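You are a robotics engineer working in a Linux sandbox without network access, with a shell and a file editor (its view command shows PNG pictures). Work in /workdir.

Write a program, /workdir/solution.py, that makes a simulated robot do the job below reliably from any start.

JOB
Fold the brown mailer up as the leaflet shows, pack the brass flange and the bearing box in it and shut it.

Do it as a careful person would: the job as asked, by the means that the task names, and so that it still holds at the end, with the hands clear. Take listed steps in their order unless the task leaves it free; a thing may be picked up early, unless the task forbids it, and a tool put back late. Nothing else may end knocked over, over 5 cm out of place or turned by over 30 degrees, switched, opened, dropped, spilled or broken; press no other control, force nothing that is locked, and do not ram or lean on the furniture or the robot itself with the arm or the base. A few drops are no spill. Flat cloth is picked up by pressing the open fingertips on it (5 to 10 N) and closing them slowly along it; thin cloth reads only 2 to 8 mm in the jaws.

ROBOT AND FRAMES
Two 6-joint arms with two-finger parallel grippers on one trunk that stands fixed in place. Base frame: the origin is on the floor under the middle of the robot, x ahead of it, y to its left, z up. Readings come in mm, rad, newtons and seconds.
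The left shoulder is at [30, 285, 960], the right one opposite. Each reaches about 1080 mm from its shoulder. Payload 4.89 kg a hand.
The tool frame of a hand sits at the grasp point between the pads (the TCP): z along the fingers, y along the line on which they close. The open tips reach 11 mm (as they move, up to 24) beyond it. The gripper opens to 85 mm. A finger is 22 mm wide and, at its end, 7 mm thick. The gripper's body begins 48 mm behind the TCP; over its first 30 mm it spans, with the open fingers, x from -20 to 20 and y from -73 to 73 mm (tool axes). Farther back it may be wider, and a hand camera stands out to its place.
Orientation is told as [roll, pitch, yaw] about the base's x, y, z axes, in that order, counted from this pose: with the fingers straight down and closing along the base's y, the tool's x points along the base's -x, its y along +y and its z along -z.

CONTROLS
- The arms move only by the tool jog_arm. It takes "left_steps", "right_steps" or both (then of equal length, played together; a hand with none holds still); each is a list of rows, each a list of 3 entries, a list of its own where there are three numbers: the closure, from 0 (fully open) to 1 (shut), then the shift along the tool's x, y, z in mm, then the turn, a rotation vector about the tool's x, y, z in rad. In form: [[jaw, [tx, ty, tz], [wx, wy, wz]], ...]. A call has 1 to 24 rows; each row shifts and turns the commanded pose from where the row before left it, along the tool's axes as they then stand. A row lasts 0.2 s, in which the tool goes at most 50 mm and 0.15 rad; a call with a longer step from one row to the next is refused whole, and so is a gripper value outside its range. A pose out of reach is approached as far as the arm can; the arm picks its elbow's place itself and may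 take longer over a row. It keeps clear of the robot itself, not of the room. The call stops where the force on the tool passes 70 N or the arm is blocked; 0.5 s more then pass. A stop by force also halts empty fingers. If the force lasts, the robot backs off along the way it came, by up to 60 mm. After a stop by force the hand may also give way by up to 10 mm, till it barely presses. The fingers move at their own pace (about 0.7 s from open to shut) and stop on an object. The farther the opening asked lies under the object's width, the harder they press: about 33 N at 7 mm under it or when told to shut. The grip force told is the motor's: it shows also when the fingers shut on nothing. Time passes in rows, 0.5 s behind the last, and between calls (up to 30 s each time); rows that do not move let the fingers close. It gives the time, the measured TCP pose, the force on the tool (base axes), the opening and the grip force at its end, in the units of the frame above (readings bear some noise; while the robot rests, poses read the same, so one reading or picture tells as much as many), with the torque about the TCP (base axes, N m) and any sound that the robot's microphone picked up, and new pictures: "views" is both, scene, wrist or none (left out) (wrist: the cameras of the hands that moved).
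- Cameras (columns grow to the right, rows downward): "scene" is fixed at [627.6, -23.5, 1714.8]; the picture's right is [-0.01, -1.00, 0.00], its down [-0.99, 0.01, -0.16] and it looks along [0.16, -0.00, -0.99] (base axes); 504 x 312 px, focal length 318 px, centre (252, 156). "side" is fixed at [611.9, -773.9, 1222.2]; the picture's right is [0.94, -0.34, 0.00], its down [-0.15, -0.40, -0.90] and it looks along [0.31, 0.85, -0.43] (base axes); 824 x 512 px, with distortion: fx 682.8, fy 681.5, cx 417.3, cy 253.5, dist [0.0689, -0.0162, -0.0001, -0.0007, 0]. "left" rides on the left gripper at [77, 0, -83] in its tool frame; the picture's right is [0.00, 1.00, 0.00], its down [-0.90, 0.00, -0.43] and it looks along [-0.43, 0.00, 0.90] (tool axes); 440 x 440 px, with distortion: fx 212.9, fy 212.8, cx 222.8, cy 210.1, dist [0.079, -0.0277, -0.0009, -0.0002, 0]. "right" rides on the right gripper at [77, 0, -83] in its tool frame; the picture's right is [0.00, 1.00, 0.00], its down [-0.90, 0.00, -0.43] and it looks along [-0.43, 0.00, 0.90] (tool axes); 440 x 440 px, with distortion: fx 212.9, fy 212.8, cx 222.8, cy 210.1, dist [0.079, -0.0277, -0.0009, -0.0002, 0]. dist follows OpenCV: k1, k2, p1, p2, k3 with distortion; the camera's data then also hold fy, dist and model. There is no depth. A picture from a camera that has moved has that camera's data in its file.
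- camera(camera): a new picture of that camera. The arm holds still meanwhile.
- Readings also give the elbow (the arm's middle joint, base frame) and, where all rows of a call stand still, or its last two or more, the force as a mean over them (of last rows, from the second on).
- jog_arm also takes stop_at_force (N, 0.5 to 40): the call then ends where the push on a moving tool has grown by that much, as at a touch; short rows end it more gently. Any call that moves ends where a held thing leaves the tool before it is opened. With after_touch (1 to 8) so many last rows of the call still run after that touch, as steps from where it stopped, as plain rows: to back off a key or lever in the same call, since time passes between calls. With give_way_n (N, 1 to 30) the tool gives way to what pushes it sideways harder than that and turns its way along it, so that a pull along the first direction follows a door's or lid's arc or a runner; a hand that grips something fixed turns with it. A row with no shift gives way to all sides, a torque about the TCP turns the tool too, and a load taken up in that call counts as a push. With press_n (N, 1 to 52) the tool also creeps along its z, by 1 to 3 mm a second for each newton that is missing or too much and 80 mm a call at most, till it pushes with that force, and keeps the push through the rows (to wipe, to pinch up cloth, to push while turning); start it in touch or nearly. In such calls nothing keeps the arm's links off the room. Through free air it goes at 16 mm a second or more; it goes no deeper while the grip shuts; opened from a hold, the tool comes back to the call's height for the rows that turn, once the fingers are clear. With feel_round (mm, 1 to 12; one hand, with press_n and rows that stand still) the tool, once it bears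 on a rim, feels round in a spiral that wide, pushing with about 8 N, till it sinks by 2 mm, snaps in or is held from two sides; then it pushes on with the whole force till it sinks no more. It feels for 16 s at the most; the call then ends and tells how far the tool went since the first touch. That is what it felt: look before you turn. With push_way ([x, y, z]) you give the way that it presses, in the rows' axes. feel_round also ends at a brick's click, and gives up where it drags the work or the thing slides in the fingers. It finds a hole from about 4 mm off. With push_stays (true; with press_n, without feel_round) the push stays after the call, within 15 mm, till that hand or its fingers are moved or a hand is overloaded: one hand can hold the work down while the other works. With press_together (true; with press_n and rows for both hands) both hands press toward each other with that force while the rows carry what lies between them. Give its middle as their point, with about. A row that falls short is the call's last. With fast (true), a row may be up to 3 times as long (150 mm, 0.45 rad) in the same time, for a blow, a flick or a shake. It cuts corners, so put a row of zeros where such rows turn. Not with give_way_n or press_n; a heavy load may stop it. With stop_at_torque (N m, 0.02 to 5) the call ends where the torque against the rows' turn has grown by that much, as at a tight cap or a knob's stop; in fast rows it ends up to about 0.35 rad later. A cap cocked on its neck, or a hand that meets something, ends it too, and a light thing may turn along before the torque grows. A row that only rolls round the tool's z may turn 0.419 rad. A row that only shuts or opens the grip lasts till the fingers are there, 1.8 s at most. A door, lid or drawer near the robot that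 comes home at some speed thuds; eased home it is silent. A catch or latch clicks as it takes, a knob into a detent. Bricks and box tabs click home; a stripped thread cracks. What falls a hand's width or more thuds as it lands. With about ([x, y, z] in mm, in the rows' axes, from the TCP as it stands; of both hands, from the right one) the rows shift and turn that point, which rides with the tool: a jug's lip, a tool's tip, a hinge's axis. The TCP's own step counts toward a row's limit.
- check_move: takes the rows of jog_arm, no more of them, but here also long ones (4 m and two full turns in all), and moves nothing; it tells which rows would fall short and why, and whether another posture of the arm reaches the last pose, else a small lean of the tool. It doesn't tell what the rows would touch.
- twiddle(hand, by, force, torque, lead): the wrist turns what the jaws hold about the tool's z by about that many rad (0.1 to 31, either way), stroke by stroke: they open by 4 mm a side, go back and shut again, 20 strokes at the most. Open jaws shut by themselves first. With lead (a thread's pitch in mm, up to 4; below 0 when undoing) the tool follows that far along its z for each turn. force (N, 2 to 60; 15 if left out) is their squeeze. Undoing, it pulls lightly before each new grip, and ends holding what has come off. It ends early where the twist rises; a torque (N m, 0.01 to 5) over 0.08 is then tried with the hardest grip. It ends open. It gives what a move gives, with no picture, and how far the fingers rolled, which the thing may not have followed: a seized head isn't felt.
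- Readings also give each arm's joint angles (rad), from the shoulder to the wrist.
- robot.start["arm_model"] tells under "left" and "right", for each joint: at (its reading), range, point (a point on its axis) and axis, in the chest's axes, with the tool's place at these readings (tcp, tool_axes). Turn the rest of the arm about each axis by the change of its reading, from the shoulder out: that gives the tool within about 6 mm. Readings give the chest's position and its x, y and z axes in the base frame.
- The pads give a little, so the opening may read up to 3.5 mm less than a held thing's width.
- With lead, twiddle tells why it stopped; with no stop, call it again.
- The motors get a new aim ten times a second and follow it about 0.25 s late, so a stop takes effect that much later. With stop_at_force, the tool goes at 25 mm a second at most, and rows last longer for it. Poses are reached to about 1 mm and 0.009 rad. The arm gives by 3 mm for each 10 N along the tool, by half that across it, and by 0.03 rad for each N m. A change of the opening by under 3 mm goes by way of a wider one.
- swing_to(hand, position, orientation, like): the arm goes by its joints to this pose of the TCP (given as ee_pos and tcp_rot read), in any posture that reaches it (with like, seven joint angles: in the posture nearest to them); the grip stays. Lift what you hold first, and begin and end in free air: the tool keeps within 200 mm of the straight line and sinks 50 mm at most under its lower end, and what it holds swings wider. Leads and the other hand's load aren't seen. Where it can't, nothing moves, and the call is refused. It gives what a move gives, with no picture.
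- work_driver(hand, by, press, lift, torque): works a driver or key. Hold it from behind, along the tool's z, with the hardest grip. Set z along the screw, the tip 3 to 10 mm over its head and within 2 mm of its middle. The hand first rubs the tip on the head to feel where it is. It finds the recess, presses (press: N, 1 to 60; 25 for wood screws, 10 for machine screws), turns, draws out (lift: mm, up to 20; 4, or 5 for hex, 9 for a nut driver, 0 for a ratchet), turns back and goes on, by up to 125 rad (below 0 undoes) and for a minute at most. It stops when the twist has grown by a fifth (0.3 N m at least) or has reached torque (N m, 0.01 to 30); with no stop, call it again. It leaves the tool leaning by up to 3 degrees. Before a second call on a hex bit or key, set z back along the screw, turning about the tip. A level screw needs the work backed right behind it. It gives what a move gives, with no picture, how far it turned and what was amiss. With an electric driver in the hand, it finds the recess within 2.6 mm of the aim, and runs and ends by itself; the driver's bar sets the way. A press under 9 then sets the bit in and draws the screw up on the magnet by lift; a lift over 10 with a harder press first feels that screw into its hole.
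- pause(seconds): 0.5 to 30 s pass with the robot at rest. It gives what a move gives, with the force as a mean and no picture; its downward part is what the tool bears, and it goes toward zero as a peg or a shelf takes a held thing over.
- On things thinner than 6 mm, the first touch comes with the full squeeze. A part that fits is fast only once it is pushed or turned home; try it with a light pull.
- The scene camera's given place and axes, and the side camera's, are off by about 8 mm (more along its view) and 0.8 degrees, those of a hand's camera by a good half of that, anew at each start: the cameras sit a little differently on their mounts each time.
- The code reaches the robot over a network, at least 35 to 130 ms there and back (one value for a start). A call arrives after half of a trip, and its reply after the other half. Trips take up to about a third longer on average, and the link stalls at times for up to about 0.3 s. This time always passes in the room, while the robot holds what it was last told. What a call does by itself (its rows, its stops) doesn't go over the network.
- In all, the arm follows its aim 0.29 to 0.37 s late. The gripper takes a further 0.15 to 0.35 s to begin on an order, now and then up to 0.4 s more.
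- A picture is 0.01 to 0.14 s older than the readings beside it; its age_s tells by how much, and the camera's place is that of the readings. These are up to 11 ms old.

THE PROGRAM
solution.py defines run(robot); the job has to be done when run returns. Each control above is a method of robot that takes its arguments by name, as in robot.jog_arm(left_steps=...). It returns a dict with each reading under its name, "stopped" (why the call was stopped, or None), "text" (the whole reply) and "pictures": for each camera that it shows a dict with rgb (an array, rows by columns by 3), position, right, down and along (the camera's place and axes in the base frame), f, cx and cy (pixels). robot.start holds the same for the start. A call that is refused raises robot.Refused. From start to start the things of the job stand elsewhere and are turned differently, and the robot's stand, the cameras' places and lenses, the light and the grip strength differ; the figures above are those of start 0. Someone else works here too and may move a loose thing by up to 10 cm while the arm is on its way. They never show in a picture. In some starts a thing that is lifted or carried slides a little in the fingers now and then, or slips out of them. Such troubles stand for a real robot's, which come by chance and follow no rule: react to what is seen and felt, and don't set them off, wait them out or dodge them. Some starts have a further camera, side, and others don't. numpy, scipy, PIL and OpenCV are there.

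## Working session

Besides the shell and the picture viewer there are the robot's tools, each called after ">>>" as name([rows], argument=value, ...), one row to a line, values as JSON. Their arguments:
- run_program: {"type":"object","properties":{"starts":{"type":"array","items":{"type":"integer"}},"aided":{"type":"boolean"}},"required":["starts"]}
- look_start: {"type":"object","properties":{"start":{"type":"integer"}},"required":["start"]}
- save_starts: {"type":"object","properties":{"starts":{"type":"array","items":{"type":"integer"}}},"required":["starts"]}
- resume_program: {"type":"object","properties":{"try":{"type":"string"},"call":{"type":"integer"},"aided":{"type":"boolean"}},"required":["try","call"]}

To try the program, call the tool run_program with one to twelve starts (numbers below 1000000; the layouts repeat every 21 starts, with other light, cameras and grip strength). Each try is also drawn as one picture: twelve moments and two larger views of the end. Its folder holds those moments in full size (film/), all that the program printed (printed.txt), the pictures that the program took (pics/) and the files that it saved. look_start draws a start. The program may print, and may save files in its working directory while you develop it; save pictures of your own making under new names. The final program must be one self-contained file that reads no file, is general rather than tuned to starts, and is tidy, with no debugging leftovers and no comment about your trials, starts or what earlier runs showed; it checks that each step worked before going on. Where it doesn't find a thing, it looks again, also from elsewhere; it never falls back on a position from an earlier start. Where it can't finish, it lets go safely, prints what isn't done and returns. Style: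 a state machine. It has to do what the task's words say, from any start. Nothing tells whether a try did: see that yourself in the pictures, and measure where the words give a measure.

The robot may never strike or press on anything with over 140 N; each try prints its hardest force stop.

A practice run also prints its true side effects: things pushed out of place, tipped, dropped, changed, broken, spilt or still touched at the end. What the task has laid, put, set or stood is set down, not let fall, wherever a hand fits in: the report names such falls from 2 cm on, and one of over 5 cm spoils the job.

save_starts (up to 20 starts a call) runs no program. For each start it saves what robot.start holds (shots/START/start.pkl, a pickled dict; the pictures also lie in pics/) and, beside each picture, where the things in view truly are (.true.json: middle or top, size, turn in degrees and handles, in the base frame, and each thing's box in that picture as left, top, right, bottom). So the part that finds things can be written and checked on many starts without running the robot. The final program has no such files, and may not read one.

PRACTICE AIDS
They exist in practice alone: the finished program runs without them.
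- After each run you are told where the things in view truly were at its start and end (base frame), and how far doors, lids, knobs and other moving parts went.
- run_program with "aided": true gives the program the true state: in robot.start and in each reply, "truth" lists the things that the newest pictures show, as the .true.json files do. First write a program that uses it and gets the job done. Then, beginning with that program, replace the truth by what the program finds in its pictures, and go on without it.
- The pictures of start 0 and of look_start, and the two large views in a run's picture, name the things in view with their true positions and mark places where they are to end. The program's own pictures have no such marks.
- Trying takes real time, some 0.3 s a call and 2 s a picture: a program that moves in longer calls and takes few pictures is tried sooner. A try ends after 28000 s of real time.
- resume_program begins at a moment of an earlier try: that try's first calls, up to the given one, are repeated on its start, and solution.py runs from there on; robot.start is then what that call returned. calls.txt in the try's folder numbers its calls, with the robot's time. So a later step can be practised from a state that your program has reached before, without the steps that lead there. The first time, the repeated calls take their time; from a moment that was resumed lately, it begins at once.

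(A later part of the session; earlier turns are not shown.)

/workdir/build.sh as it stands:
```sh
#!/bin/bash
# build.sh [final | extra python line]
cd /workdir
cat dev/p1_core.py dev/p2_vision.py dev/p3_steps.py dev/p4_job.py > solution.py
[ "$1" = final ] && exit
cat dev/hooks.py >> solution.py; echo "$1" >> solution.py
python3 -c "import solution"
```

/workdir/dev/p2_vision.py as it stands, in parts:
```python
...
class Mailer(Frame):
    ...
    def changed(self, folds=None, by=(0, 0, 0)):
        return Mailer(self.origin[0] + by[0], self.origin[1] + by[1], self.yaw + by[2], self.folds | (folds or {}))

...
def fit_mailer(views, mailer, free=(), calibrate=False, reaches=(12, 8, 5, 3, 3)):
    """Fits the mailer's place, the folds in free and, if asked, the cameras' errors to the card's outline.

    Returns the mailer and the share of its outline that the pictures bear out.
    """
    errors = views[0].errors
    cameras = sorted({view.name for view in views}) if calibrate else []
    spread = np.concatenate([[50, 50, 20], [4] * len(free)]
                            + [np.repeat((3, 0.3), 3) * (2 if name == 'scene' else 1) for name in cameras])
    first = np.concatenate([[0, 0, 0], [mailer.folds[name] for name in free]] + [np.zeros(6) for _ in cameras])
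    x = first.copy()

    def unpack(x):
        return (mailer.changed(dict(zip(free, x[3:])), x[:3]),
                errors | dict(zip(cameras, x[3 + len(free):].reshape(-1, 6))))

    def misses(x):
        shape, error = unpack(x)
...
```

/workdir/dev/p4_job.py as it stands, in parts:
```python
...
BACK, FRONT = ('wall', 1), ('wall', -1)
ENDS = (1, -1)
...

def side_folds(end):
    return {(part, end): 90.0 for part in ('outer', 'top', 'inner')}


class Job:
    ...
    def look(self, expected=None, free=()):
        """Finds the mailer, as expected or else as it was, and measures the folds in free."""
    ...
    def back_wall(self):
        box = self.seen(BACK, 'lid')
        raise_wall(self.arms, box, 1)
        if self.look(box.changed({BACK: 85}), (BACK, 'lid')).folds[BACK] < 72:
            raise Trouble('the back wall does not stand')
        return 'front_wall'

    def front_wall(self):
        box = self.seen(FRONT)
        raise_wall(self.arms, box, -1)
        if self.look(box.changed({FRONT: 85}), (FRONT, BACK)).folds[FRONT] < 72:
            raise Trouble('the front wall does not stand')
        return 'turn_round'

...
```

>>> run_program(starts=[8,9,2,7], aided=true)

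```text
start 8: the program ran to its end; ended at 272 s after 149 calls; force stops 0; side effects: none; picture: runs/039_start8/film.png
truly, at the start (base frame, mm): brown mailer middle [761.0, -11.0, 741.0], turned -74.0 degrees; brass flange middle [670.0, -281.0, 748.0], turned 34.0 degrees; brown mailer inside top [765.0, -9.0, 743.0], turned -74.0 degrees; bearing box middle [901.0, 258.0, 749.0], turned 98.0 degrees; brown mailer left inner wall middle [710.0, 165.0, 741.0], turned to 0.0 degrees (shut 90.0, open 0.0); brown mailer left wall top middle [719.0, 134.0, 741.0], turned to 0.0 degrees (shut 90.0, open 0.0); brown mailer left outer wall middle [728.0, 103.0, 741.0], turned to -0.0 degrees (shut 90.0, open 0.0); brown mailer left front ear middle [652.0, 70.0, 741.0], turned to -0.0 degrees (shut 90.0, open 0.0); brown mailer left back ear middle [810.0, 117.0, 741.0], turned to 0.0 degrees (shut 90.0, open 0.0); brown mailer front wall middle [682.0, -34.0, 741.0], turned to 0.0 degrees (shut 90.0, open 0.0); brown mailer left lid wing middle [893.0, 131.0, 741.0], turned to 0.0 degrees (shut 90.0, open 0.0); brown mailer right front ear middle [713.0, -138.0, 741.0], turned to -0.0 degrees (shut 90.0, open 0.0); brown mailer back wall middle [842.0, 13.0, 741.0], turned to -0.0 degrees (shut 90.0, open 0.0); brown mailer right inner wall middle [813.0, -186.0, 741.0], turned to 0.0 degrees (shut 90.0, open 0.0); brown mailer right wall top middle [804.0, -155.0, 741.0], turned to 0.0 degrees (shut 90.0, open 0.0); brown mailer right outer wall middle [795.0, -124.0, 741.0], turned to -0.0 degrees (shut 90.0, open 0.0)
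truly, at the end (base frame, mm): brown mailer middle [592.0, -3.0, 741.0], turned -90.0 degrees; brass flange middle [670.0, -281.0, 748.0], turned 34.0 degrees; brown mailer inside top [596.0, -3.0, 743.0], turned -90.0 degrees; bearing box middle [901.0, 363.0, 749.0], turned 98.0 degrees; brown mailer tuck flap middle [668.0, -3.0, 930.0], turned to 1.0 degrees (shut 90.0, open 0.0); brown mailer right lid wing middle [659.0, -101.0, 853.0], turned to 0.4 degrees (shut 90.0, open 0.0); brown mailer left lid wing middle [660.0, 96.0, 853.0], turned to 0.0 degrees (shut 90.0, open 0.0); brown mailer right front ear middle [528.0, -110.0, 769.0], turned to -20.2 degrees (shut 90.0, open 0.0); brown mailer left front ear middle [529.0, 105.0, 769.0], turned to -20.2 degrees (shut 90.0, open 0.0); brown mailer lid middle [660.0, -3.0, 852.0], turned to 1.0 degrees (shut 90.0, open 0.0); brown mailer front wall middle [537.0, -2.0, 771.0], turned to 88.2 degrees (shut 90.0, open 0.0); brown mailer right back ear middle [654.0, -111.0, 769.0], turned to -12.0 degrees (shut 90.0, open 0.0); brown mailer left wall top middle [592.0, 148.0, 742.0], turned to -0.1 degrees (shut 90.0, open 0.0); brown mailer right wall top middle [591.0, -153.0, 742.0], turned to -0.2 degrees (shut 90.0, open 0.0); brown mailer left back ear middle [655.0, 105.0, 769.0], turned to -12.0 degrees (shut 90.0, open 0.0); brown mailer right outer wall middle [591.0, -121.0, 742.0], turned to 0.0 degrees (shut 90.0, open 0.0)
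truly, parts that move: brown mailer left inner wall turns from 90 (shut) to 0 (open) degrees: 0 at the start, 0 to 0 on the way, 0 at the end; brown mailer left wall top turns from 90 (shut) to 0 (open) degrees: 0 at the start, -0.1 to 0 on the way, -0.1 at the end; brown mailer left outer wall turns from 90 (shut) to 0 (open) degrees: -0 at the start, -1.9 to 0.1 on the way, 0.1 at the end; brown mailer left front ear turns from 90 (shut) to 0 (open) degrees: -0 at the start, -41.5 to 0.5 on the way, -20.2 at the end; brown mailer left back ear turns from 90 (shut) to 0 (open) degrees: 0 at the start, -28 to 0.3 on the way, -12 at the end; brown mailer front wall turns from 90 (shut) to 0 (open) degrees: 0 at the start, -0.1 to 150.2 on the way, 88.2 at the end; brown mailer left lid wing turns from 90 (shut) to 0 (open) degrees: 0 at the start, -0.1 to 0.1 on the way, 0 at the end; brown mailer right front ear turns from 90 (shut) to 0 (open) degrees: -0 at the start, -41.5 to 0.1 on the way, -20.2 at the end
, -90, box.folds), (BACK,))
    ~~~~~~~~~^^^^^^^^^^^^^^^^^^^^^^^^^^^^^^^^^^^^^^^
  File "solution.py", line 1281, in look
    b = _look(self, expected, free)
  File "solution.py", line 1032, in look
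    fits = [self.fit(shape, free) for shape in (expected, self.box)]
            ~~~~~~~~^^^^^^^^^^^^^
  File "solution.py", line 1047, in fit
    return fit_mailer(self.views, shape, free)
  File "solution.py", line 421, in fit_mailer
    x += step
numpy._core._exceptions._UFuncOutputCastingError: Cannot cast ufunc 'add' output from dtype('float64') to dtype('int64') with casting rule 'same_kind'

start 9: the program ran to its end; ended at 206 s after 125 calls; force stops 0; side effects: none; picture: runs/039_start9/film.png
truly, at the start (base frame, mm): brown mailer middle [796.0, 144.0, 741.0], turned -83.0 degrees; brass flange middle [908.0, -208.0, 748.0], turned -27.0 degrees; brown mailer inside top [800.0, 144.0, 743.0], turned -83.0 degrees; bearing box middle [903.0, 314.0, 749.0], turned -121.0 degrees; brown mailer left inner wall middle [773.0, 325.0, 741.0], turned to 0.0 degrees (shut 90.0, open 0.0); brown mailer left wall top middle [777.0, 293.0, 741.0], turned to 0.0 degrees (shut 90.0, open 0.0); brown mailer left front ear middle [701.0, 241.0, 741.0], turned to -0.0 degrees (shut 90.0, open 0.0); brown mailer left outer wall middle [781.0, 261.0, 741.0], turned to -0.0 degrees (shut 90.0, open 0.0); brown mailer right inner wall middle [820.0, -38.0, 741.0], turned to 0.0 degrees (shut 90.0, open 0.0); brown mailer left back ear middle [864.0, 262.0, 741.0], turned to 0.0 degrees (shut 90.0, open 0.0); brown mailer right front ear middle [729.0, 25.0, 741.0], turned to -0.0 degrees (shut 90.0, open 0.0); brown mailer right wall top middle [816.0, -6.0, 741.0], turned to 0.0 degrees (shut 90.0, open 0.0); brown mailer front wall middle [714.0, 133.0, 741.0], turned to 0.0 degrees (shut 90.0, open 0.0); brown mailer right outer wall middle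 [812.0, 27.0, 741.0], turned to -0.0 degrees (shut 90.0, open 0.0); brown mailer left lid wing middle [948.0, 263.0, 741.0], turned to 0.0 degrees (shut 90.0, open 0.0); brown mailer back wall middle [879.0, 154.0, 741.0], turned to -0.0 degrees (shut 90.0, open 0.0)
truly, at the end (base frame, mm): brown mailer middle [715.0, -15.0, 742.0], turned 2.0 degrees; brass flange middle [834.0, -281.0, 748.0], turned -27.0 degrees; brown mailer inside top [715.0, -11.0, 743.0], turned 2.0 degrees; bearing box middle [948.0, 432.0, 749.0], turned -120.0 degrees; brown mailer tuck flap middle [713.0, 52.0, 931.0], turned to 1.1 degrees (shut 90.0, open 0.0); brown mailer left lid wing middle [615.0, 44.0, 853.0], turned to 0.1 degrees (shut 90.0, open 0.0); brown mailer lid middle [713.0, 47.0, 853.0], turned to 1.1 degrees (shut 90.0, open 0.0); brown mailer right lid wing middle [812.0, 50.0, 853.0], turned to 0.3 degrees (shut 90.0, open 0.0); brown mailer left back ear middle [605.0, 42.0, 769.0], turned to -10.7 degrees (shut 90.0, open 0.0); brown mailer back wall middle [713.0, 41.0, 771.0], turned to 85.1 degrees (shut 90.0, open 0.0); brown mailer left front ear middle [609.0, -101.0, 742.0], turned to 0.2 degrees (shut 90.0, open 0.0); brown mailer front wall middle [718.0, -99.0, 742.0], turned to -0.0 degrees (shut 90.0, open 0.0); brown mailer left outer wall middle [597.0, -19.0, 740.0], turned to -1.9 degrees (shut 90.0, open 0.0); brown mailer left wall top middle [564.0, -20.0, 739.0], turned to -0.0 degrees (shut 90.0, open 0.0); brown mailer left inner wall middle [532.0, -21.0, 738.0], turned to 0.0 degrees (shut 90.0, open 0.0); brown mailer right back ear middle [821.0, 49.0, 769.0], turned to -10.7 degrees (shut 90.0, open 0.0)
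truly, parts that move: brown mailer left inner wall turns from 90 (shut) to 0 (open) degrees: 0 at the start, 0 to 0 on the way, 0 at the end; brown mailer left wall top turns from 90 (shut) to 0 (open) degrees: 0 at the start, 0 to 0 on the way, -0 at the end; brown mailer left front ear turns from 90 (shut) to 0 (open) degrees: -0 at the start, -0 to 0.3 on the way, 0.2 at the end; brown mailer left outer wall turns from 90 (shut) to 0 (open) degrees: -0 at the start, -1.9 to -0 on the way, -1.9 at the end; brown mailer right inner wall turns from 90 (shut) to 0 (open) degrees: 0 at the start, 0 to 0.1 on the way, 0 at the end; brown mailer left back ear turns from 90 (shut) to 0 (open) degrees: 0 at the start, -26.1 to 0.3 on the way, -10.7 at the end; brown mailer right front ear turns from 90 (shut) to 0 (open) degrees: -0 at the start, -0 to 0.3 on the way, -0 at the end; brown mailer right wall top turns from 90 (shut) to 0 (open) degrees: 0 at the start, -0.1 to 0 on the way, -0 at the end
id')).folds[BACK] < 72:
       ~~~~~~~~~^^^^^^^^^^^^^^^^^^^^^^^^^^^^^^^^^^^^^^^^
  File "solution.py", line 1281, in look
    b = _look(self, expected, free)
  File "solution.py", line 1032, in look
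    fits = [self.fit(shape, free) for shape in (expected, self.box)]
            ~~~~~~~~^^^^^^^^^^^^^
  File "solution.py", line 1047, in fit
    return fit_mailer(self.views, shape, free)
  File "solution.py", line 421, in fit_mailer
    x += step
numpy._core._exceptions._UFuncOutputCastingError: Cannot cast ufunc 'add' output from dtype('float64') to dtype('int64') with casting rule 'same_kind'

start 2: the program ran to its end; ended at 200 s after 125 calls; force stops 0; side effects: none; picture: runs/039_start2/film.png
truly, at the start (base frame, mm): brown mailer middle [798.0, 190.0, 741.0], turned -136.0 degrees; brass flange middle [757.0, -156.0, 748.0], turned -103.0 degrees; brown mailer inside top [800.0, 187.0, 743.0], turned -136.0 degrees; bearing box middle [715.0, 408.0, 749.0], turned -126.0 degrees; brown mailer right inner wall middle [666.0, 63.0, 741.0], turned to 0.0 degrees (shut 90.0, open 0.0); brown mailer right wall top middle [689.0, 85.0, 741.0], turned to 0.0 degrees (shut 90.0, open 0.0); brown mailer right back ear middle [777.0, 55.0, 741.0], turned to 0.0 degrees (shut 90.0, open 0.0); brown mailer front wall middle [740.0, 250.0, 741.0], turned to 0.0 degrees (shut 90.0, open 0.0); brown mailer right outer wall middle [713.0, 108.0, 741.0], turned to -0.0 degrees (shut 90.0, open 0.0); brown mailer right lid wing middle [842.0, 2.0, 741.0], turned to 0.0 degrees (shut 90.0, open 0.0); brown mailer right front ear middle [662.0, 174.0, 741.0], turned to -0.0 degrees (shut 90.0, open 0.0); brown mailer left front ear middle [819.0, 324.0, 741.0], turned to -0.0 degrees (shut 90.0, open 0.0)
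truly, at the end (base frame, mm): brown mailer middle [662.0, 95.0, 742.0], turned -180.0 degrees; brass flange middle [809.0, -252.0, 748.0], turned -103.0 degrees; brown mailer inside top [662.0, 91.0, 743.0], turned -180.0 degrees; bearing box middle [814.0, 466.0, 749.0], turned -125.0 degrees; brown mailer tuck flap middle [662.0, 28.0, 931.0], turned to 1.0 degrees (shut 90.0, open 0.0); brown mailer right lid wing middle [563.0, 32.0, 853.0], turned to 0.2 degrees (shut 90.0, open 0.0); brown mailer lid middle [662.0, 33.0, 853.0], turned to 1.2 degrees (shut 90.0, open 0.0); brown mailer left lid wing middle [760.0, 33.0, 853.0], turned to 0.4 degrees (shut 90.0, open 0.0); brown mailer right back ear middle [554.0, 34.0, 769.0], turned to -10.8 degrees (shut 90.0, open 0.0); brown mailer back wall middle [662.0, 38.0, 771.0], turned to 85.2 degrees (shut 90.0, open 0.0); brown mailer right front ear middle [553.0, 177.0, 742.0], turned to 0.9 degrees (shut 90.0, open 0.0); brown mailer front wall middle [661.0, 178.0, 742.0], turned to -0.0 degrees (shut 90.0, open 0.0); brown mailer right outer wall middle [544.0, 94.0, 741.0], turned to -1.9 degrees (shut 90.0, open 0.0); brown mailer right wall top middle [511.0, 94.0, 739.0], turned to -0.1 degrees (shut 90.0, open 0.0); brown mailer right inner wall middle [479.0, 94.0, 738.0], turned to -0.0 degrees (shut 90.0, open 0.0); brown mailer left back ear middle [770.0, 35.0, 769.0], turned to -10.8 degrees (shut 90.0, open 0.0)
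truly, parts that move: brown mailer right inner wall turns from 90 (shut) to 0 (open) degrees: 0 at the start, 0 to 0 on the way, -0 at the end; brown mailer right wall top turns from 90 (shut) to 0 (open) degrees: 0 at the start, -0.1 to 0 on the way, -0.1 at the end; brown mailer right back ear turns from 90 (shut) to 0 (open) degrees: 0 at the start, -26.6 to 0.3 on the way, -10.8 at the end; brown mailer front wall turns from 90 (shut) to 0 (open) degrees: 0 at the start, 0 to 0.3 on the way, -0 at the end; brown mailer right outer wall turns from 90 (shut) to 0 (open) degrees: -0 at the start, -1.9 to 0.1 on the way, -1.9 at the end; brown mailer right lid wing turns from 90 (shut) to 0 (open) degrees: 0 at the start, -0.2 to 0.2 on the way, 0.2 at the end; brown mailer right front ear turns from 90 (shut) to 0 (open) degrees: -0 at the start, -0 to 0.9 on the way, 0.9 at the end; brown mailer left front ear turns from 90 (shut) to 0 (open) degrees: -0 at the start, -0.1 to 0.3 on the way, -0 at the end
id')).folds[BACK] < 72:
       ~~~~~~~~~^^^^^^^^^^^^^^^^^^^^^^^^^^^^^^^^^^^^^^^^
  File "solution.py", line 1281, in look
    b = _look(self, expected, free)
  File "solution.py", line 1032, in look
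    fits = [self.fit(shape, free) for shape in (expected, self.box)]
            ~~~~~~~~^^^^^^^^^^^^^
  File "solution.py", line 1047, in fit
    return fit_mailer(self.views, shape, free)
  File "solution.py", line 421, in fit_mailer
    x += step
numpy._core._exceptions._UFuncOutputCastingError: Cannot cast ufunc 'add' output from dtype('float64') to dtype('int64') with casting rule 'same_kind'

start 7: the program ran to its end; ended at 130 s after 78 calls; force stops 0; side effects: none; picture: runs/039_start7/film.png
truly, at the start (base frame, mm): brown mailer middle [867.0, 5.0, 741.0], turned 131.0 degrees; brass flange middle [806.0, -331.0, 748.0], turned 110.0 degrees; brown mailer inside top [864.0, 3.0, 743.0], turned 131.0 degrees; bearing box middle [847.0, 369.0, 749.0], turned 118.0 degrees; brown mailer tuck flap middle [682.0, -153.0, 741.0], turned to -0.0 degrees (shut 90.0, open 0.0); brown mailer right inner wall middle [748.0, 144.0, 741.0], turned to 0.0 degrees (shut 90.0, open 0.0); brown mailer right wall top middle [769.0, 120.0, 741.0], turned to 0.0 degrees (shut 90.0, open 0.0); brown mailer lid middle [741.0, -102.0, 741.0], turned to -0.0 degrees (shut 90.0, open 0.0); brown mailer right outer wall middle [790.0, 95.0, 741.0], turned to -0.0 degrees (shut 90.0, open 0.0); brown mailer left lid wing middle [805.0, -178.0, 741.0], turned to 0.0 degrees (shut 90.0, open 0.0); brown mailer right front ear middle [859.0, 141.0, 741.0], turned to -0.0 degrees (shut 90.0, open 0.0); brown mailer right lid wing middle [677.0, -28.0, 741.0], turned to 0.0 degrees (shut 90.0, open 0.0); brown mailer right back ear middle [734.0, 34.0, 741.0], turned to 0.0 degrees (shut 90.0, open 0.0); brown mailer back wall middle [803.0, -49.0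, 741.0], turned to -0.0 degrees (shut 90.0, open 0.0); brown mailer left back ear middle [875.0, -131.0, 741.0], turned to 0.0 degrees (shut 90.0, open 0.0); brown mailer front wall middle [930.0, 59.0, 741.0], turned to 0.0 degrees (shut 90.0, open 0.0)
truly, at the end (base frame, mm): brown mailer middle [713.0, 35.0, 742.0], turned 178.0 degrees; brass flange middle [806.0, -331.0, 748.0], turned 110.0 degrees; brown mailer inside top [713.0, 31.0, 743.0], turned 178.0 degrees; bearing box middle [847.0, 369.0, 749.0], turned 118.0 degrees; brown mailer tuck flap middle [711.0, -32.0, 931.0], turned to 1.0 degrees (shut 90.0, open 0.0); brown mailer right lid wing middle [613.0, -24.0, 853.0], turned to 0.4 degrees (shut 90.0, open 0.0); brown mailer lid middle [711.0, -28.0, 853.0], turned to 1.1 degrees (shut 90.0, open 0.0); brown mailer left lid wing middle [810.0, -31.0, 853.0], turned to 0.2 degrees (shut 90.0, open 0.0); brown mailer right back ear middle [603.0, -22.0, 769.0], turned to -10.9 degrees (shut 90.0, open 0.0); brown mailer back wall middle [711.0, -22.0, 771.0], turned to 85.2 degrees (shut 90.0, open 0.0); brown mailer right front ear middle [608.0, 121.0, 742.0], turned to 0.6 degrees (shut 90.0, open 0.0); brown mailer front wall middle [716.0, 118.0, 742.0], turned to -0.0 degrees (shut 90.0, open 0.0); brown mailer right outer wall middle [595.0, 39.0, 741.0], turned to -1.9 degrees (shut 90.0, open 0.0); brown mailer right wall top middle [563.0, 40.0, 739.0], turned to -0.1 degrees (shut 90.0, open 0.0); brown mailer right inner wall middle [530.0, 41.0, 738.0], turned to -0.0 degrees (shut 90.0, open 0.0); brown mailer left back ear middle [819.0, -30.0, 769.0], turned to -10.9 degrees (shut 90.0, open 0.0)
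truly, parts that move: brown mailer tuck flap turns from 90 (shut) to 0 (open) degrees: -0 at the start, -0.1 to 3.3 on the way, 1 at the end; brown mailer right inner wall turns from 90 (shut) to 0 (open) degrees: 0 at the start, 0 to 0 on the way, -0 at the end; brown mailer right wall top turns from 90 (shut) to 0 (open) degrees: 0 at the start, -0.1 to 0 on the way, -0.1 at the end; brown mailer lid turns from 90 (shut) to 0 (open) degrees: -0 at the start, -0.1 to 10.4 on the way, 1.1 at the end; brown mailer right outer wall turns from 90 (shut) to 0 (open) degrees: -0 at the start, -1.9 to 0.2 on the way, -1.9 at the end; brown mailer left lid wing turns from 90 (shut) to 0 (open) degrees: 0 at the start, 0 to 0.3 on the way, 0.2 at the end; brown mailer right front ear turns from 90 (shut) to 0 (open) degrees: -0 at the start, -0.1 to 0.7 on the way, 0.6 at the end; brown mailer right lid wing turns from 90 (shut) to 0 (open) degrees: 0 at the start, 0 to 0.4 on the way, 0.4 at the end
id')).folds[BACK] < 72:
       ~~~~~~~~~^^^^^^^^^^^^^^^^^^^^^^^^^^^^^^^^^^^^^^^^
  File "solution.py", line 1281, in look
    b = _look(self, expected, free)
  File "solution.py", line 1032, in look
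    fits = [self.fit(shape, free) for shape in (expected, self.box)]
            ~~~~~~~~^^^^^^^^^^^^^
  File "solution.py", line 1047, in fit
    return fit_mailer(self.views, shape, free)
  File "solution.py", line 421, in fit_mailer
    x += step
numpy._core._exceptions._UFuncOutputCastingError: Cannot cast ufunc 'add' output from dtype('float64') to dtype('int64') with casting rule 'same_kind'
```

```bash
cd /workdir && python3 - <<'E'
p='dev/p2_vision.py'; s=open(p).read()
s=s.replace("first = np.concatenate([[0, 0, 0], [mailer","first = np.concatenate([np.zeros(3), [mailer")
open(p,'w').write(s)
E
cat dev/fake.py | head -80; cat runs/039_start8/log.txt | tail -32 | head -16 | cut -c1-200
```

```text
"""kinematic stand-in robot: reports reach / joint limit / singularity trouble"""
import pickle, numpy as np, cv2
from scipy.spatial.transform import Rotation as Rot
S=pickle.load(open('/workdir/shots/0/start.pkl','rb'))
IDX=[0,1,3,4,5,6]; DOWN=np.diag([-1.,1,-1])
class Arm:
    def __init__(s,h):
        m=S['arm_model'][h]; s.at=np.array(m['at'])[IDX]; s.pt=np.array(m['point'])[IDX]+[0,0,960]; s.ax=np.array(m['axis'])[IDX]; s.ax/=np.linalg.norm(s.ax,axis=1)[:,None]
        s.rng=np.array(m['range'])[IDX]; s.tcp=np.array(m['tcp'])+[0,0,960]; s.R=np.array(m['tool_axes']).T
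        u,_,v=np.linalg.svd(s.R); s.R=u@v
    def fk(s,q):
        R=np.eye(3); t=np.zeros(3); P=[];A=[]
        for i in range(6):
            P.append(R@s.pt[i]+t); A.append(R@s.ax[i])
            Ri=cv2.Rodrigues(s.ax[i]*(q[i]-s.at[i]))[0]
            t=t+R@(s.pt[i]-Ri@s.pt[i]); R=R@Ri
        return R@s.tcp+t,R@s.R,np.array(P),np.array(A)
    def ik(s,p,R,q):
        q=q.copy()
        for it in range(200):
            p1,R1,P,A=s.fk(q)
            e=np.r_[p-p1,300*Rot.from_matrix(R@R1.T).as_rotvec()]
            n=np.linalg.norm(e)
            if n<0.1: break
            if n>60: e*=60/n
            J=np.vstack([np.cross(A,p1-P).T,300*A.T])
            q+=J.T@np.linalg.solve(J@J.T+100*np.eye(6),e)
        return q,n
class Fake:
    Refused=RuntimeError
    def __init__(s):
        s.arm={h:Arm(h) for h in('left','right')}; s.q={h:s.arm[h].at.copy() for h in s.arm}
        s.pose={h:s.arm[h].fk(s.q[h])[:2] for h in s.arm}; s.jaw={h:0 for h in s.arm}; s.t=0; s.log=[]; s.reset(); s.start=s.rep()
    def reset(s): s.Q={h:[] for h in s.arm}; s.bad=0
    def report(s,tag):
        o=tag+f' t={s.t:.0f}'
        for h in s.arm:
            if s.Q[h]:
                Q=np.degrees(s.Q[h]); r=np.degrees(s.arm[h].rng); m=np.minimum(Q-r[:,0],r[:,1]-Q).min(0)
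                o+=f' | {h[0]} '+' '.join(f'{a:.0f}..{b:.0f}'+('!' if c<8 else '') for a,b,c in zip(Q.min(0),Q.max(0),m))
        print(o,'UNREACHED' if s.bad else ''); s.reset()
    def rep(s):
        r={'stopped':None,'clock':s.t,'text':'','pictures':{}}
        for h in s.arm:
            p,R=s.pose[h]; r[h+'_ee_pos']=list(p); r[h+'_tcp_rot']=list(Rot.from_matrix(R@DOWN.T).as_euler('xyz')); r[h+'_grip_width']=85*(1-s.jaw[h]); r[h+'_contact_force']=[0,0,0]
            r[h+'_joint angles']=list(np.insert(s.q[h],2,0))
        return r
    def to(s,h,p,R):
        q,n=s.arm[h].ik(p,R,s.q[h]); s.q[h]=q; s.pose[h]=(p,R); s.Q[h].append(q); s.bad+=n>1
    def jog_arm(s,left_steps=None,right_steps=None,**k):
        rows={'left':left_steps,'right':right_steps}; n=len(left_steps or right_steps); assert n<=24
        for i in range(n):
            for h in rows:
                if rows[h]:
                    j,t,w=rows[h][i]; assert np.linalg.norm(t)<=50 and np.linalg.norm(w)<=.15 and 0<=j<=1,(t,w)
                    p,R=s.pose[h]; s.to(h,p+R@t,R@Rot.from_rotvec(w).as_matrix()); s.jaw[h]=j
            s.log.append({h:(*s.pose[h],s.jaw[h]) for h in rows})
        s.t+=.2*n+.6; return s.rep()
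    def swing_to(s,hand,position,orientation,like=None):
        s.to(hand,np.array(position),Rot.from_euler('xyz',orientation).as_matrix()@DOWN); s.t+=2; return s.rep()
    def camera(s,camera): return s.rep()
    def pause(s,seconds): return s.rep()
    pause 106 [-2.6 10.7 11. ] [-3.  -3.8 23.4]
  look c116 t=194 [ 30.5 -50.1] 0.2 q=0.88 err=[-0.5 -0.1] 0.2 wall+=85/86 lid=2/1 | ear+-=-12 ear++=-12
front_wall c116
    pause 127 [ 0.3  2.7 23.5] [-2.1 -3.3 12.4]
  look c137 t=249 [ 29.5 -48.8] -1.0 q=0.75 err=[-1.5  0.2] -0.0 wall-=89/88 wall+=85/86 | ear--=-20 ear+-=-12 ear-+=-20 ear++=-12
turn_round c137
Traceback (most recent call last):
  File "solution.py", line 1322, in run
    try: Job(robot).run()
         ~~~~~~~~~~~~~~^^
  File "solution.py", line 995, in run
    state = getattr(self, state)()
  File "solution.py", line 1304, in g
    try: r = f(self)
             ~^^^^^^
  File "solution.py", line 1171, in turn_round
```

```bash
cd /workdir && python3 - <<'E'
p='dev/p4_job.py'; s=open(p).read()
s=s.replace("self.look(box.changed({BACK: 85}), (BACK, 'lid'))","self.look(box.changed(wall_folds(1)), (BACK, 'lid'))")
s=s.replace("self.look(box.changed({FRONT: 85}), (FRONT, BACK))","self.look(box.changed(wall_folds(-1)), (FRONT, BACK))")
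s=s.replace("""def side_folds(end):""","""def wall_folds(wall):
    \"\"\"A raised wall; the side walls bend its ears back a little while it is overfolded.\"\"\"
    return {('wall', wall): 86.0} | {('ear', wall, end): -15.0 + 4 * wall for end in ENDS}


def side_folds(end):""")
open(p,'w').write(s)
E
./build.sh ""
```

```text
(no output)
```

>>> run_program(starts=[8,7], aided=true)

```text
start 8: the program ran to its end; ended at 762 s after 405 calls; force stops 0; side effects: none; picture: runs/040_start8/film.png
truly, at the start (base frame, mm): brown mailer middle [761.0, -11.0, 741.0], turned -74.0 degrees; brass flange middle [670.0, -281.0, 748.0], turned 34.0 degrees; brown mailer inside top [765.0, -9.0, 743.0], turned -74.0 degrees; bearing box middle [901.0, 258.0, 749.0], turned 98.0 degrees; brown mailer left inner wall middle [710.0, 165.0, 741.0], turned to 0.0 degrees (shut 90.0, open 0.0); brown mailer left wall top middle [719.0, 134.0, 741.0], turned to 0.0 degrees (shut 90.0, open 0.0); brown mailer left outer wall middle [728.0, 103.0, 741.0], turned to -0.0 degrees (shut 90.0, open 0.0); brown mailer left front ear middle [652.0, 70.0, 741.0], turned to -0.0 degrees (shut 90.0, open 0.0); brown mailer left back ear middle [810.0, 117.0, 741.0], turned to 0.0 degrees (shut 90.0, open 0.0); brown mailer front wall middle [682.0, -34.0, 741.0], turned to 0.0 degrees (shut 90.0, open 0.0); brown mailer left lid wing middle [893.0, 131.0, 741.0], turned to 0.0 degrees (shut 90.0, open 0.0); brown mailer right front ear middle [713.0, -138.0, 741.0], turned to -0.0 degrees (shut 90.0, open 0.0); brown mailer back wall middle [842.0, 13.0, 741.0], turned to -0.0 degrees (shut 90.0, open 0.0); brown mailer right inner wall middle [813.0,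 -186.0, 741.0], turned to 0.0 degrees (shut 90.0, open 0.0); brown mailer right wall top middle [804.0, -155.0, 741.0], turned to 0.0 degrees (shut 90.0, open 0.0); brown mailer right outer wall middle [795.0, -124.0, 741.0], turned to -0.0 degrees (shut 90.0, open 0.0)
truly, at the end (base frame, mm): brown mailer middle [642.0, -41.0, 741.0], turned -90.0 degrees; brass flange middle [641.0, -67.0, 751.0], turned 22.0 degrees; brown mailer inside top [646.0, -41.0, 743.0], turned -90.0 degrees; bearing box middle [641.0, -2.0, 752.0], turned 91.0 degrees; brown mailer right wall top middle [642.0, -126.0, 800.0], turned to 92.8 degrees (shut 90.0, open 0.0); brown mailer right front ear middle [611.0, -126.0, 770.0], turned to 89.5 degrees (shut 90.0, open 0.0); brown mailer right outer wall middle [642.0, -129.0, 771.0], turned to 89.5 degrees (shut 90.0, open 0.0); brown mailer right inner wall middle [642.0, -122.0, 771.0], turned to 86.5 degrees (shut 90.0, open 0.0); brown mailer right lid wing middle [643.0, -117.0, 777.0], turned to 92.8 degrees (shut 90.0, open 0.0); brown mailer right back ear middle [672.0, -126.0, 769.0], turned to 89.5 degrees (shut 90.0, open 0.0); brown mailer left wall top middle [642.0, 44.0, 800.0], turned to 93.0 degrees (shut 90.0, open 0.0); brown mailer front wall middle [587.0, -41.0, 771.0], turned to 88.7 degrees (shut 90.0, open 0.0); brown mailer left front ear middle [611.0, 44.0, 770.0], turned to 89.5 degrees (shut 90.0, open 0.0); brown mailer lid middle [642.0, -41.0, 798.0], turned to 91.2 degrees (shut 90.0, open 0.0); brown mailer tuck flap middle [591.0, -41.0, 770.0], turned to 88.3 degrees (shut 90.0, open 0.0); brown mailer left outer wall middle [642.0, 48.0, 771.0], turned to 89.5 degrees (shut 90.0, open 0.0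)
truly, parts that move: brown mailer left inner wall turns from 90 (shut) to 0 (open) degrees: 0 at the start, 0 to 108.8 on the way, 86.3 at the end; brown mailer left wall top turns from 90 (shut) to 0 (open) degrees: 0 at the start, -0.1 to 98.3 on the way, 93 at the end; brown mailer left outer wall turns from 90 (shut) to 0 (open) degrees: -0 at the start, -2 to 90.3 on the way, 89.5 at the end; brown mailer left front ear turns from 90 (shut) to 0 (open) degrees: -0 at the start, -39.3 to 146.6 on the way, 89.5 at the end; brown mailer left back ear turns from 90 (shut) to 0 (open) degrees: 0 at the start, -28.4 to 140.2 on the way, 89.5 at the end; brown mailer front wall turns from 90 (shut) to 0 (open) degrees: 0 at the start, -0.1 to 149.6 on the way, 88.7 at the end; brown mailer left lid wing turns from 90 (shut) to 0 (open) degrees: 0 at the start, 0 to 165.3 on the way, 92.1 at the end; brown mailer right front ear turns from 90 (shut) to 0 (open) degrees: -0 at the start, -39.3 to 139.1 on the way, 89.5 at the end
The mailer is folded, packed and shut.

start 7: the program ran to its end; ended at 692 s after 381 calls; force stops 0; side effects: none; picture: runs/040_start7/film.png
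truly, at the start (base frame, mm): brown mailer middle [867.0, 5.0, 741.0], turned 131.0 degrees; brass flange middle [806.0, -331.0, 748.0], turned 110.0 degrees; brown mailer inside top [864.0, 3.0, 743.0], turned 131.0 degrees; bearing box middle [847.0, 369.0, 749.0], turned 118.0 degrees; brown mailer tuck flap middle [682.0, -153.0, 741.0], turned to -0.0 degrees (shut 90.0, open 0.0); brown mailer right inner wall middle [748.0, 144.0, 741.0], turned to 0.0 degrees (shut 90.0, open 0.0); brown mailer right wall top middle [769.0, 120.0, 741.0], turned to 0.0 degrees (shut 90.0, open 0.0); brown mailer lid middle [741.0, -102.0, 741.0], turned to -0.0 degrees (shut 90.0, open 0.0); brown mailer right outer wall middle [790.0, 95.0, 741.0], turned to -0.0 degrees (shut 90.0, open 0.0); brown mailer left lid wing middle [805.0, -178.0, 741.0], turned to 0.0 degrees (shut 90.0, open 0.0); brown mailer right front ear middle [859.0, 141.0, 741.0], turned to -0.0 degrees (shut 90.0, open 0.0); brown mailer right lid wing middle [677.0, -28.0, 741.0], turned to 0.0 degrees (shut 90.0, open 0.0); brown mailer right back ear middle [734.0, 34.0, 741.0], turned to 0.0 degrees (shut 90.0, open 0.0); brown mailer back wall middle [803.0, -49.0, 741.0], turned to -0.0 degrees (shut 90.0, open 0.0); brown mailer left back ear middle [875.0, -131.0, 741.0], turned to 0.0 degrees (shut 90.0, open 0.0); brown mailer front wall middle [930.0, 59.0, 741.0], turned to 0.0 degrees (shut 90.0, open 0.0)
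truly, at the end (base frame, mm): brown mailer middle [736.0, -43.0, 741.0], turned -87.0 degrees; brass flange middle [735.0, -71.0, 751.0], turned 107.0 degrees; brown mailer inside top [740.0, -43.0, 743.0], turned -87.0 degrees; bearing box middle [735.0, -3.0, 752.0], turned 93.0 degrees; brown mailer right front ear middle [709.0, -130.0, 770.0], turned to 89.5 degrees (shut 90.0, open 0.0); brown mailer right wall top middle [740.0, -129.0, 801.0], turned to 89.3 degrees (shut 90.0, open 0.0); brown mailer right outer wall middle [740.0, -132.0, 771.0], turned to 89.5 degrees (shut 90.0, open 0.0); brown mailer right inner wall middle [740.0, -125.0, 772.0], turned to 90.0 degrees (shut 90.0, open 0.0); brown mailer right lid wing middle [784.0, -117.0, 855.0], turned to 92.0 degrees (shut 90.0, open 0.0); brown mailer right back ear middle [773.0, -127.0, 772.0], turned to 89.4 degrees (shut 90.0, open 0.0); brown mailer front wall middle [682.0, -46.0, 771.0], turned to 89.4 degrees (shut 90.0, open 0.0); brown mailer left front ear middle [701.0, 40.0, 770.0], turned to 89.5 degrees (shut 90.0, open 0.0); brown mailer left wall top middle [732.0, 42.0, 801.0], turned to 87.1 degrees (shut 90.0, open 0.0); brown mailer left outer wall middle [732.0, 45.0, 771.0], turned to 89.5 degrees (shut 90.0, open 0.0); brown mailer left lid wing middle [777.0, 35.0, 855.0], turned to 91.5 degrees (shut 90.0, open 0.0); brown mailer left inner wall middle [732.0, 38.0, 772.0], turned to 92.2 degrees (shut 90.0, open 0.0)
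truly, parts that move: brown mailer tuck flap turns from 90 (shut) to 0 (open) degrees: -0 at the start, -0.1 to 3.2 on the way, 0.8 at the end; brown mailer right inner wall turns from 90 (shut) to 0 (open) degrees: 0 at the start, 0 to 109.3 on the way, 90 at the end; brown mailer right wall top turns from 90 (shut) to 0 (open) degrees: 0 at the start, -0.1 to 90.6 on the way, 89.3 at the end; brown mailer lid turns from 90 (shut) to 0 (open) degrees: -0 at the start, -1.7 to 10.1 on the way, -1.2 at the end; brown mailer right outer wall turns from 90 (shut) to 0 (open) degrees: -0 at the start, -1.9 to 90.3 on the way, 89.5 at the end; brown mailer left lid wing turns from 90 (shut) to 0 (open) degrees: 0 at the start, -0.5 to 165.2 on the way, 91.5 at the end; brown mailer right front ear turns from 90 (shut) to 0 (open) degrees: -0 at the start, -29.4 to 147.3 on the way, 89.5 at the end; brown mailer right lid wing turns from 90 (shut) to 0 (open) degrees: 0 at the start, 0 to 166.2 on the way, 92 at the end
lid: it found no way there; nothing moved
lid: it found no way there; nothing moved
lid: it found no way there; nothing moved
Not finished: gave up at "lid"; this step and those after it are not done.
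```

```bash
cd /workdir && for s in 8 7; do echo == $s; sed -n '/^back_wall/,$p' runs/040_start$s/log.txt | cut -c1-210; done
```

```text
== 8
back_wall c87
    pause 106 [-3.1 11.1 12.2] [-3.  -3.9 23.4]
  look c116 t=191 [ 31.1 -50.9] -0.3 q=0.90 err=[-0.9  0.1] -0.3 wall+=85/86 lid=3/1 | 
front_wall c116
    pause 127 [ 1.2  2.7 23.4] [-3.9 -3.7 12.2]
  look c137 t=247 [ 30.6 -49.7] -1.5 q=0.93 err=[-0.4  0.3] -0.5 wall-=89/88 wall+=84/86 | 
turn_round c137
  look c150 t=272 [12.1 -1.4] -89.8 q=0.94 err=[0.1 0.6] 0.2 wall+=82/86 | 
turn_round c150
ears c150
    pause 158 [-5.1  2.3 24.8] [-0.4 -0.6  0.5]
    pause 162 [-3.3  1.8 24.4] [ 0.6 -0.8  0.5]
  look c173 t=325 [11.4 -1.5] -91.2 q=0.95 err=[0.4 0.5] -0.2 wall+=74/86 | wall-=84 ear++=86
ears c173
    pause 181 [-0.2  0.7  0.1] [-2.5  0.3 26.4]
    pause 185 [0.6 0.5 0.7] [-2.6  0.3 26.2]
  look c196 t=379 [12.6 -1.6] -91.3 q=0.95 err=[-0.4  0.4] -0.3 wall+=77/86 | wall-=80 ear--=86 ear++=86
sides c196
    227 heard: click, click
  look c238 t=458 [13.  -3.3] -91.4 q=0.96 err=[0.  0.7] -0.4 wall+=84/86 outer+=89/90 | ear--=86 ear-+=89 ear++=89
sides c238
    256 heard: click, click
  look c271 t=516 [13.6 -3.4] -91.1 q=0.93 err=[-0.4  0.6] -0.1 wall+=84/86 outer-=88/90 | ear--=89 ear-+=89 ear++=89
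move_in c271
  look c284 t=540 [ 64.3 -45.2] -90.1 q=0.90 err=[ 0.3 -0.2] -0.1 wall+=84/86 | ear--=90 ear-+=90 ear++=89
move_in c284
pack c284
  item bearing left None 
  item bearing scene [895.5 366.3] err=[0.5 2.3] 0
  item bearing left [896.9 364.4] err=[1.9 0.4] 0
  look c309 t=582 [ 64.8 -45.5] -90.2 q=0.92 err=[ 0.8 -0.5] -0.2 wall+=85/86 lid=2/1 | ear--=90 ear+-=89 ear-+=90 ear++=89
pack c309
  item bearing left [648.3 -37. ] err=[ 3.3 -2. ] 0
  look c321 t=602 [ 65. -44.] -90.2 q=0.91 err=[1. 0.] -0.2 wall+=85/86 lid=2/1 | ear--=90 ear+-=89 ear-+=90 ear++=89
pack c321
  item bearing left [648.5  -7. ] err=[ 3.5 -1. ] 0
  item brass f left None 
  item brass f scene [ 670.5 -281.7] err=[ 0.5 -0.7] -0
  item brass f right [ 672.  -279.2] err=[2.  1.8] 11
  look c346 t=641 [ 65.  -44.3] -90.2 q=0.92 err=[ 1.  -0.3] -0.2 wall+=85/86 lid=2/1 | ear--=90 ear+-=89 ear-+=90 ear++=89
pack c346
  item bearing left [648.5  -7.3] err=[ 3.5 -1.3] 0
  item brass f left [646.9 -70.5] err=[ 2.9 -0.5] -3
wings c346
  look c369 t=690 [ 67.2 -44.5] -90.3 q=0.90 err=[0.2 0.5] -0.3 wall+=89/86 lid=-5/-0 wing+=96/93 wing-=93/92 | ear--=90 ear+-=89 ear-+=90 ear++=89
lid c369
   STOP 390 stopped in row 8 (right hand): the held thing left the tool; the commanded pose is now the
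    pause 395 [-0.1  0.   0. ] [-0.1 -0.7  5.4]
  look c405 t=762 [ 63.1 -40.8] -90.0 q=0.96 err=[0.1 0.2] 0.0 lid=92/91 tuck=90/1 | wall+=86 ear--=90 ear+-=90 ear-+=90 ear++=89
== 7
back_wall c50
    pause 69 [-0.   3.2 15.9] [-2.5 -9.2 11.1]
  look c79 t=136 [35.2 35.3] 177.8 q=0.95 err=[-0.8  0.3] -0.2 wall+=86/85 lid=1/1 | 
front_wall c79
    pause 90 [-2.6  4.5 12.9] [ 0.3 -3.2 21.9]
  look c100 t=191 [35.5 33.4] 179.5 q=0.91 err=[-0.5  0.4] 0.5 wall-=87/87 wall+=85/85 | ear--=0 ear-+=-14
turn_round c100
  look c113 t=215 [11.6  1.5] -89.5 q=0.90 err=[-0.4  0.5] 0.5 wall+=83/85 | ear--=-14 ear-+=-14
turn_round c113
ears c113
    pause 121 [-0.4  2.8 21.9] [-0.4 -0.6  0.5]
    pause 125 [ 1.4  2.3 21.5] [ 0.6 -0.7  0.4]
  look c136 t=265 [13.4  2.7] -88.0 q=0.93 err=[0.4 0.7] -0.0 wall+=78/85 | wall-=78 ear--=-14 ear-+=86 wing+=6
ears c136
    pause 144 [-0.5  0.7  0.5] [-1.3  0.5 22.6]
    pause 148 [0.6 0.7 0.6] [-1.   0.3 22.6]
  look c159 t=318 [13.4  2.1] -88.0 q=0.93 err=[-0.6  0.1] -0.0 wall+=77/85 | wall-=80 ear-+=86 wing+=6
sides c159
    190 heard: click, click
  look c201 t=390 [13.3  2.5] -88.1 q=0.92 err=[-0.7  0.5] -0.1 wall+=83/85 outer+=89/90 | ear-+=89 ear++=89 wing+=6
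sides c201
    223 heard: click, click
  look c234 t=448 [14.2  2.4] -88.2 q=0.91 err=[-0.8  0.4] -0.2 wall+=83/85 outer-=89/90 | ear--=89 ear-+=89 ear++=89 wing+=6
move_in c234
  look c247 t=471 [ 64.9 -45.7] -89.9 q=0.93 err=[-0.1  0.3] 0.1 wall+=84/85 | ear--=90 ear-+=90 ear++=89 wing+=6
move_in c247
pack c247
  item bearing left None 
  item bearing scene [835.5 367.1] err=[-11.5  -1.9] 2
  item bearing left [849.1 368.9] err=[ 2.1 -0.1] -0
  look c272 t=513 [ 65.  -45.5] -90.0 q=0.91 err=[-0.   0.5] 0.0 wall+=86/84 lid=-2/-0 | ear--=90 ear+-=89 ear-+=90 ear++=89 wing+=6
pack c272
  item bearing left [749.5 -36. ] err=[ 3.5 -1. ] 0
  look c284 t=533 [ 65. -45.] -90.0 q=0.90 err=[-0.  0.] 0.0 wall+=86/84 lid=-2/-0 | ear--=90 ear+-=89 ear-+=90 ear++=89 wing+=6
pack c284
  item bearing left [748.5  -7. ] err=[ 2.5 -2. ] -1
  item brass f left None 
  item brass f scene [ 809. -332.] err=[ 3. -1.] -20
  item brass f right [ 808.5 -329.5] err=[2.5 1.5] 25
  look c309 t=573 [ 65.  -45.1] -89.9 q=0.91 err=[-0.  -0.1] 0.1 wall+=86/84 lid=-2/-0 | ear--=90 ear+-=89 ear-+=90 ear++=89 wing+=6
pack c309
  item bearing left [748.5  -7.6] err=[ 2.5 -2.6] -1
  item brass f left [745.  -70.6] err=[2.  1.4] -14
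wings c309
  look c332 t=619 [ 64.  -43.6] -89.8 q=0.92 err=[-0.   0.4] 0.2 wall+=86/84 lid=-4/-2 wing+=94/92 wing-=92/92 | ear--=90 ear+-=89 ear-+=90 ear++=89
lid c332
  TROUBLE 337 it found no way there; nothing moved
lid c344
  look c349 t=645 [ 62.1 -43.4] -89.1 q=0.93 err=[0.1 0.6] -0.1 wall+=86/84 lid=-5/-1 tuck=-0/1 | ear--=90 ear+-=89 ear-+=90 ear++=89
  TROUBLE 354 it found no way there; nothing moved
lid c361
  look c366 t=673 [ 59.5 -43.4] -87.8 q=0.92 err=[ 0.5 -0.4] 0.2 wall+=86/84 lid=-5/-1 tuck=-0/1 | ear--=90 ear+-=89 ear-+=90 ear++=89
  TROUBLE 371 it found no way there; nothing moved
```

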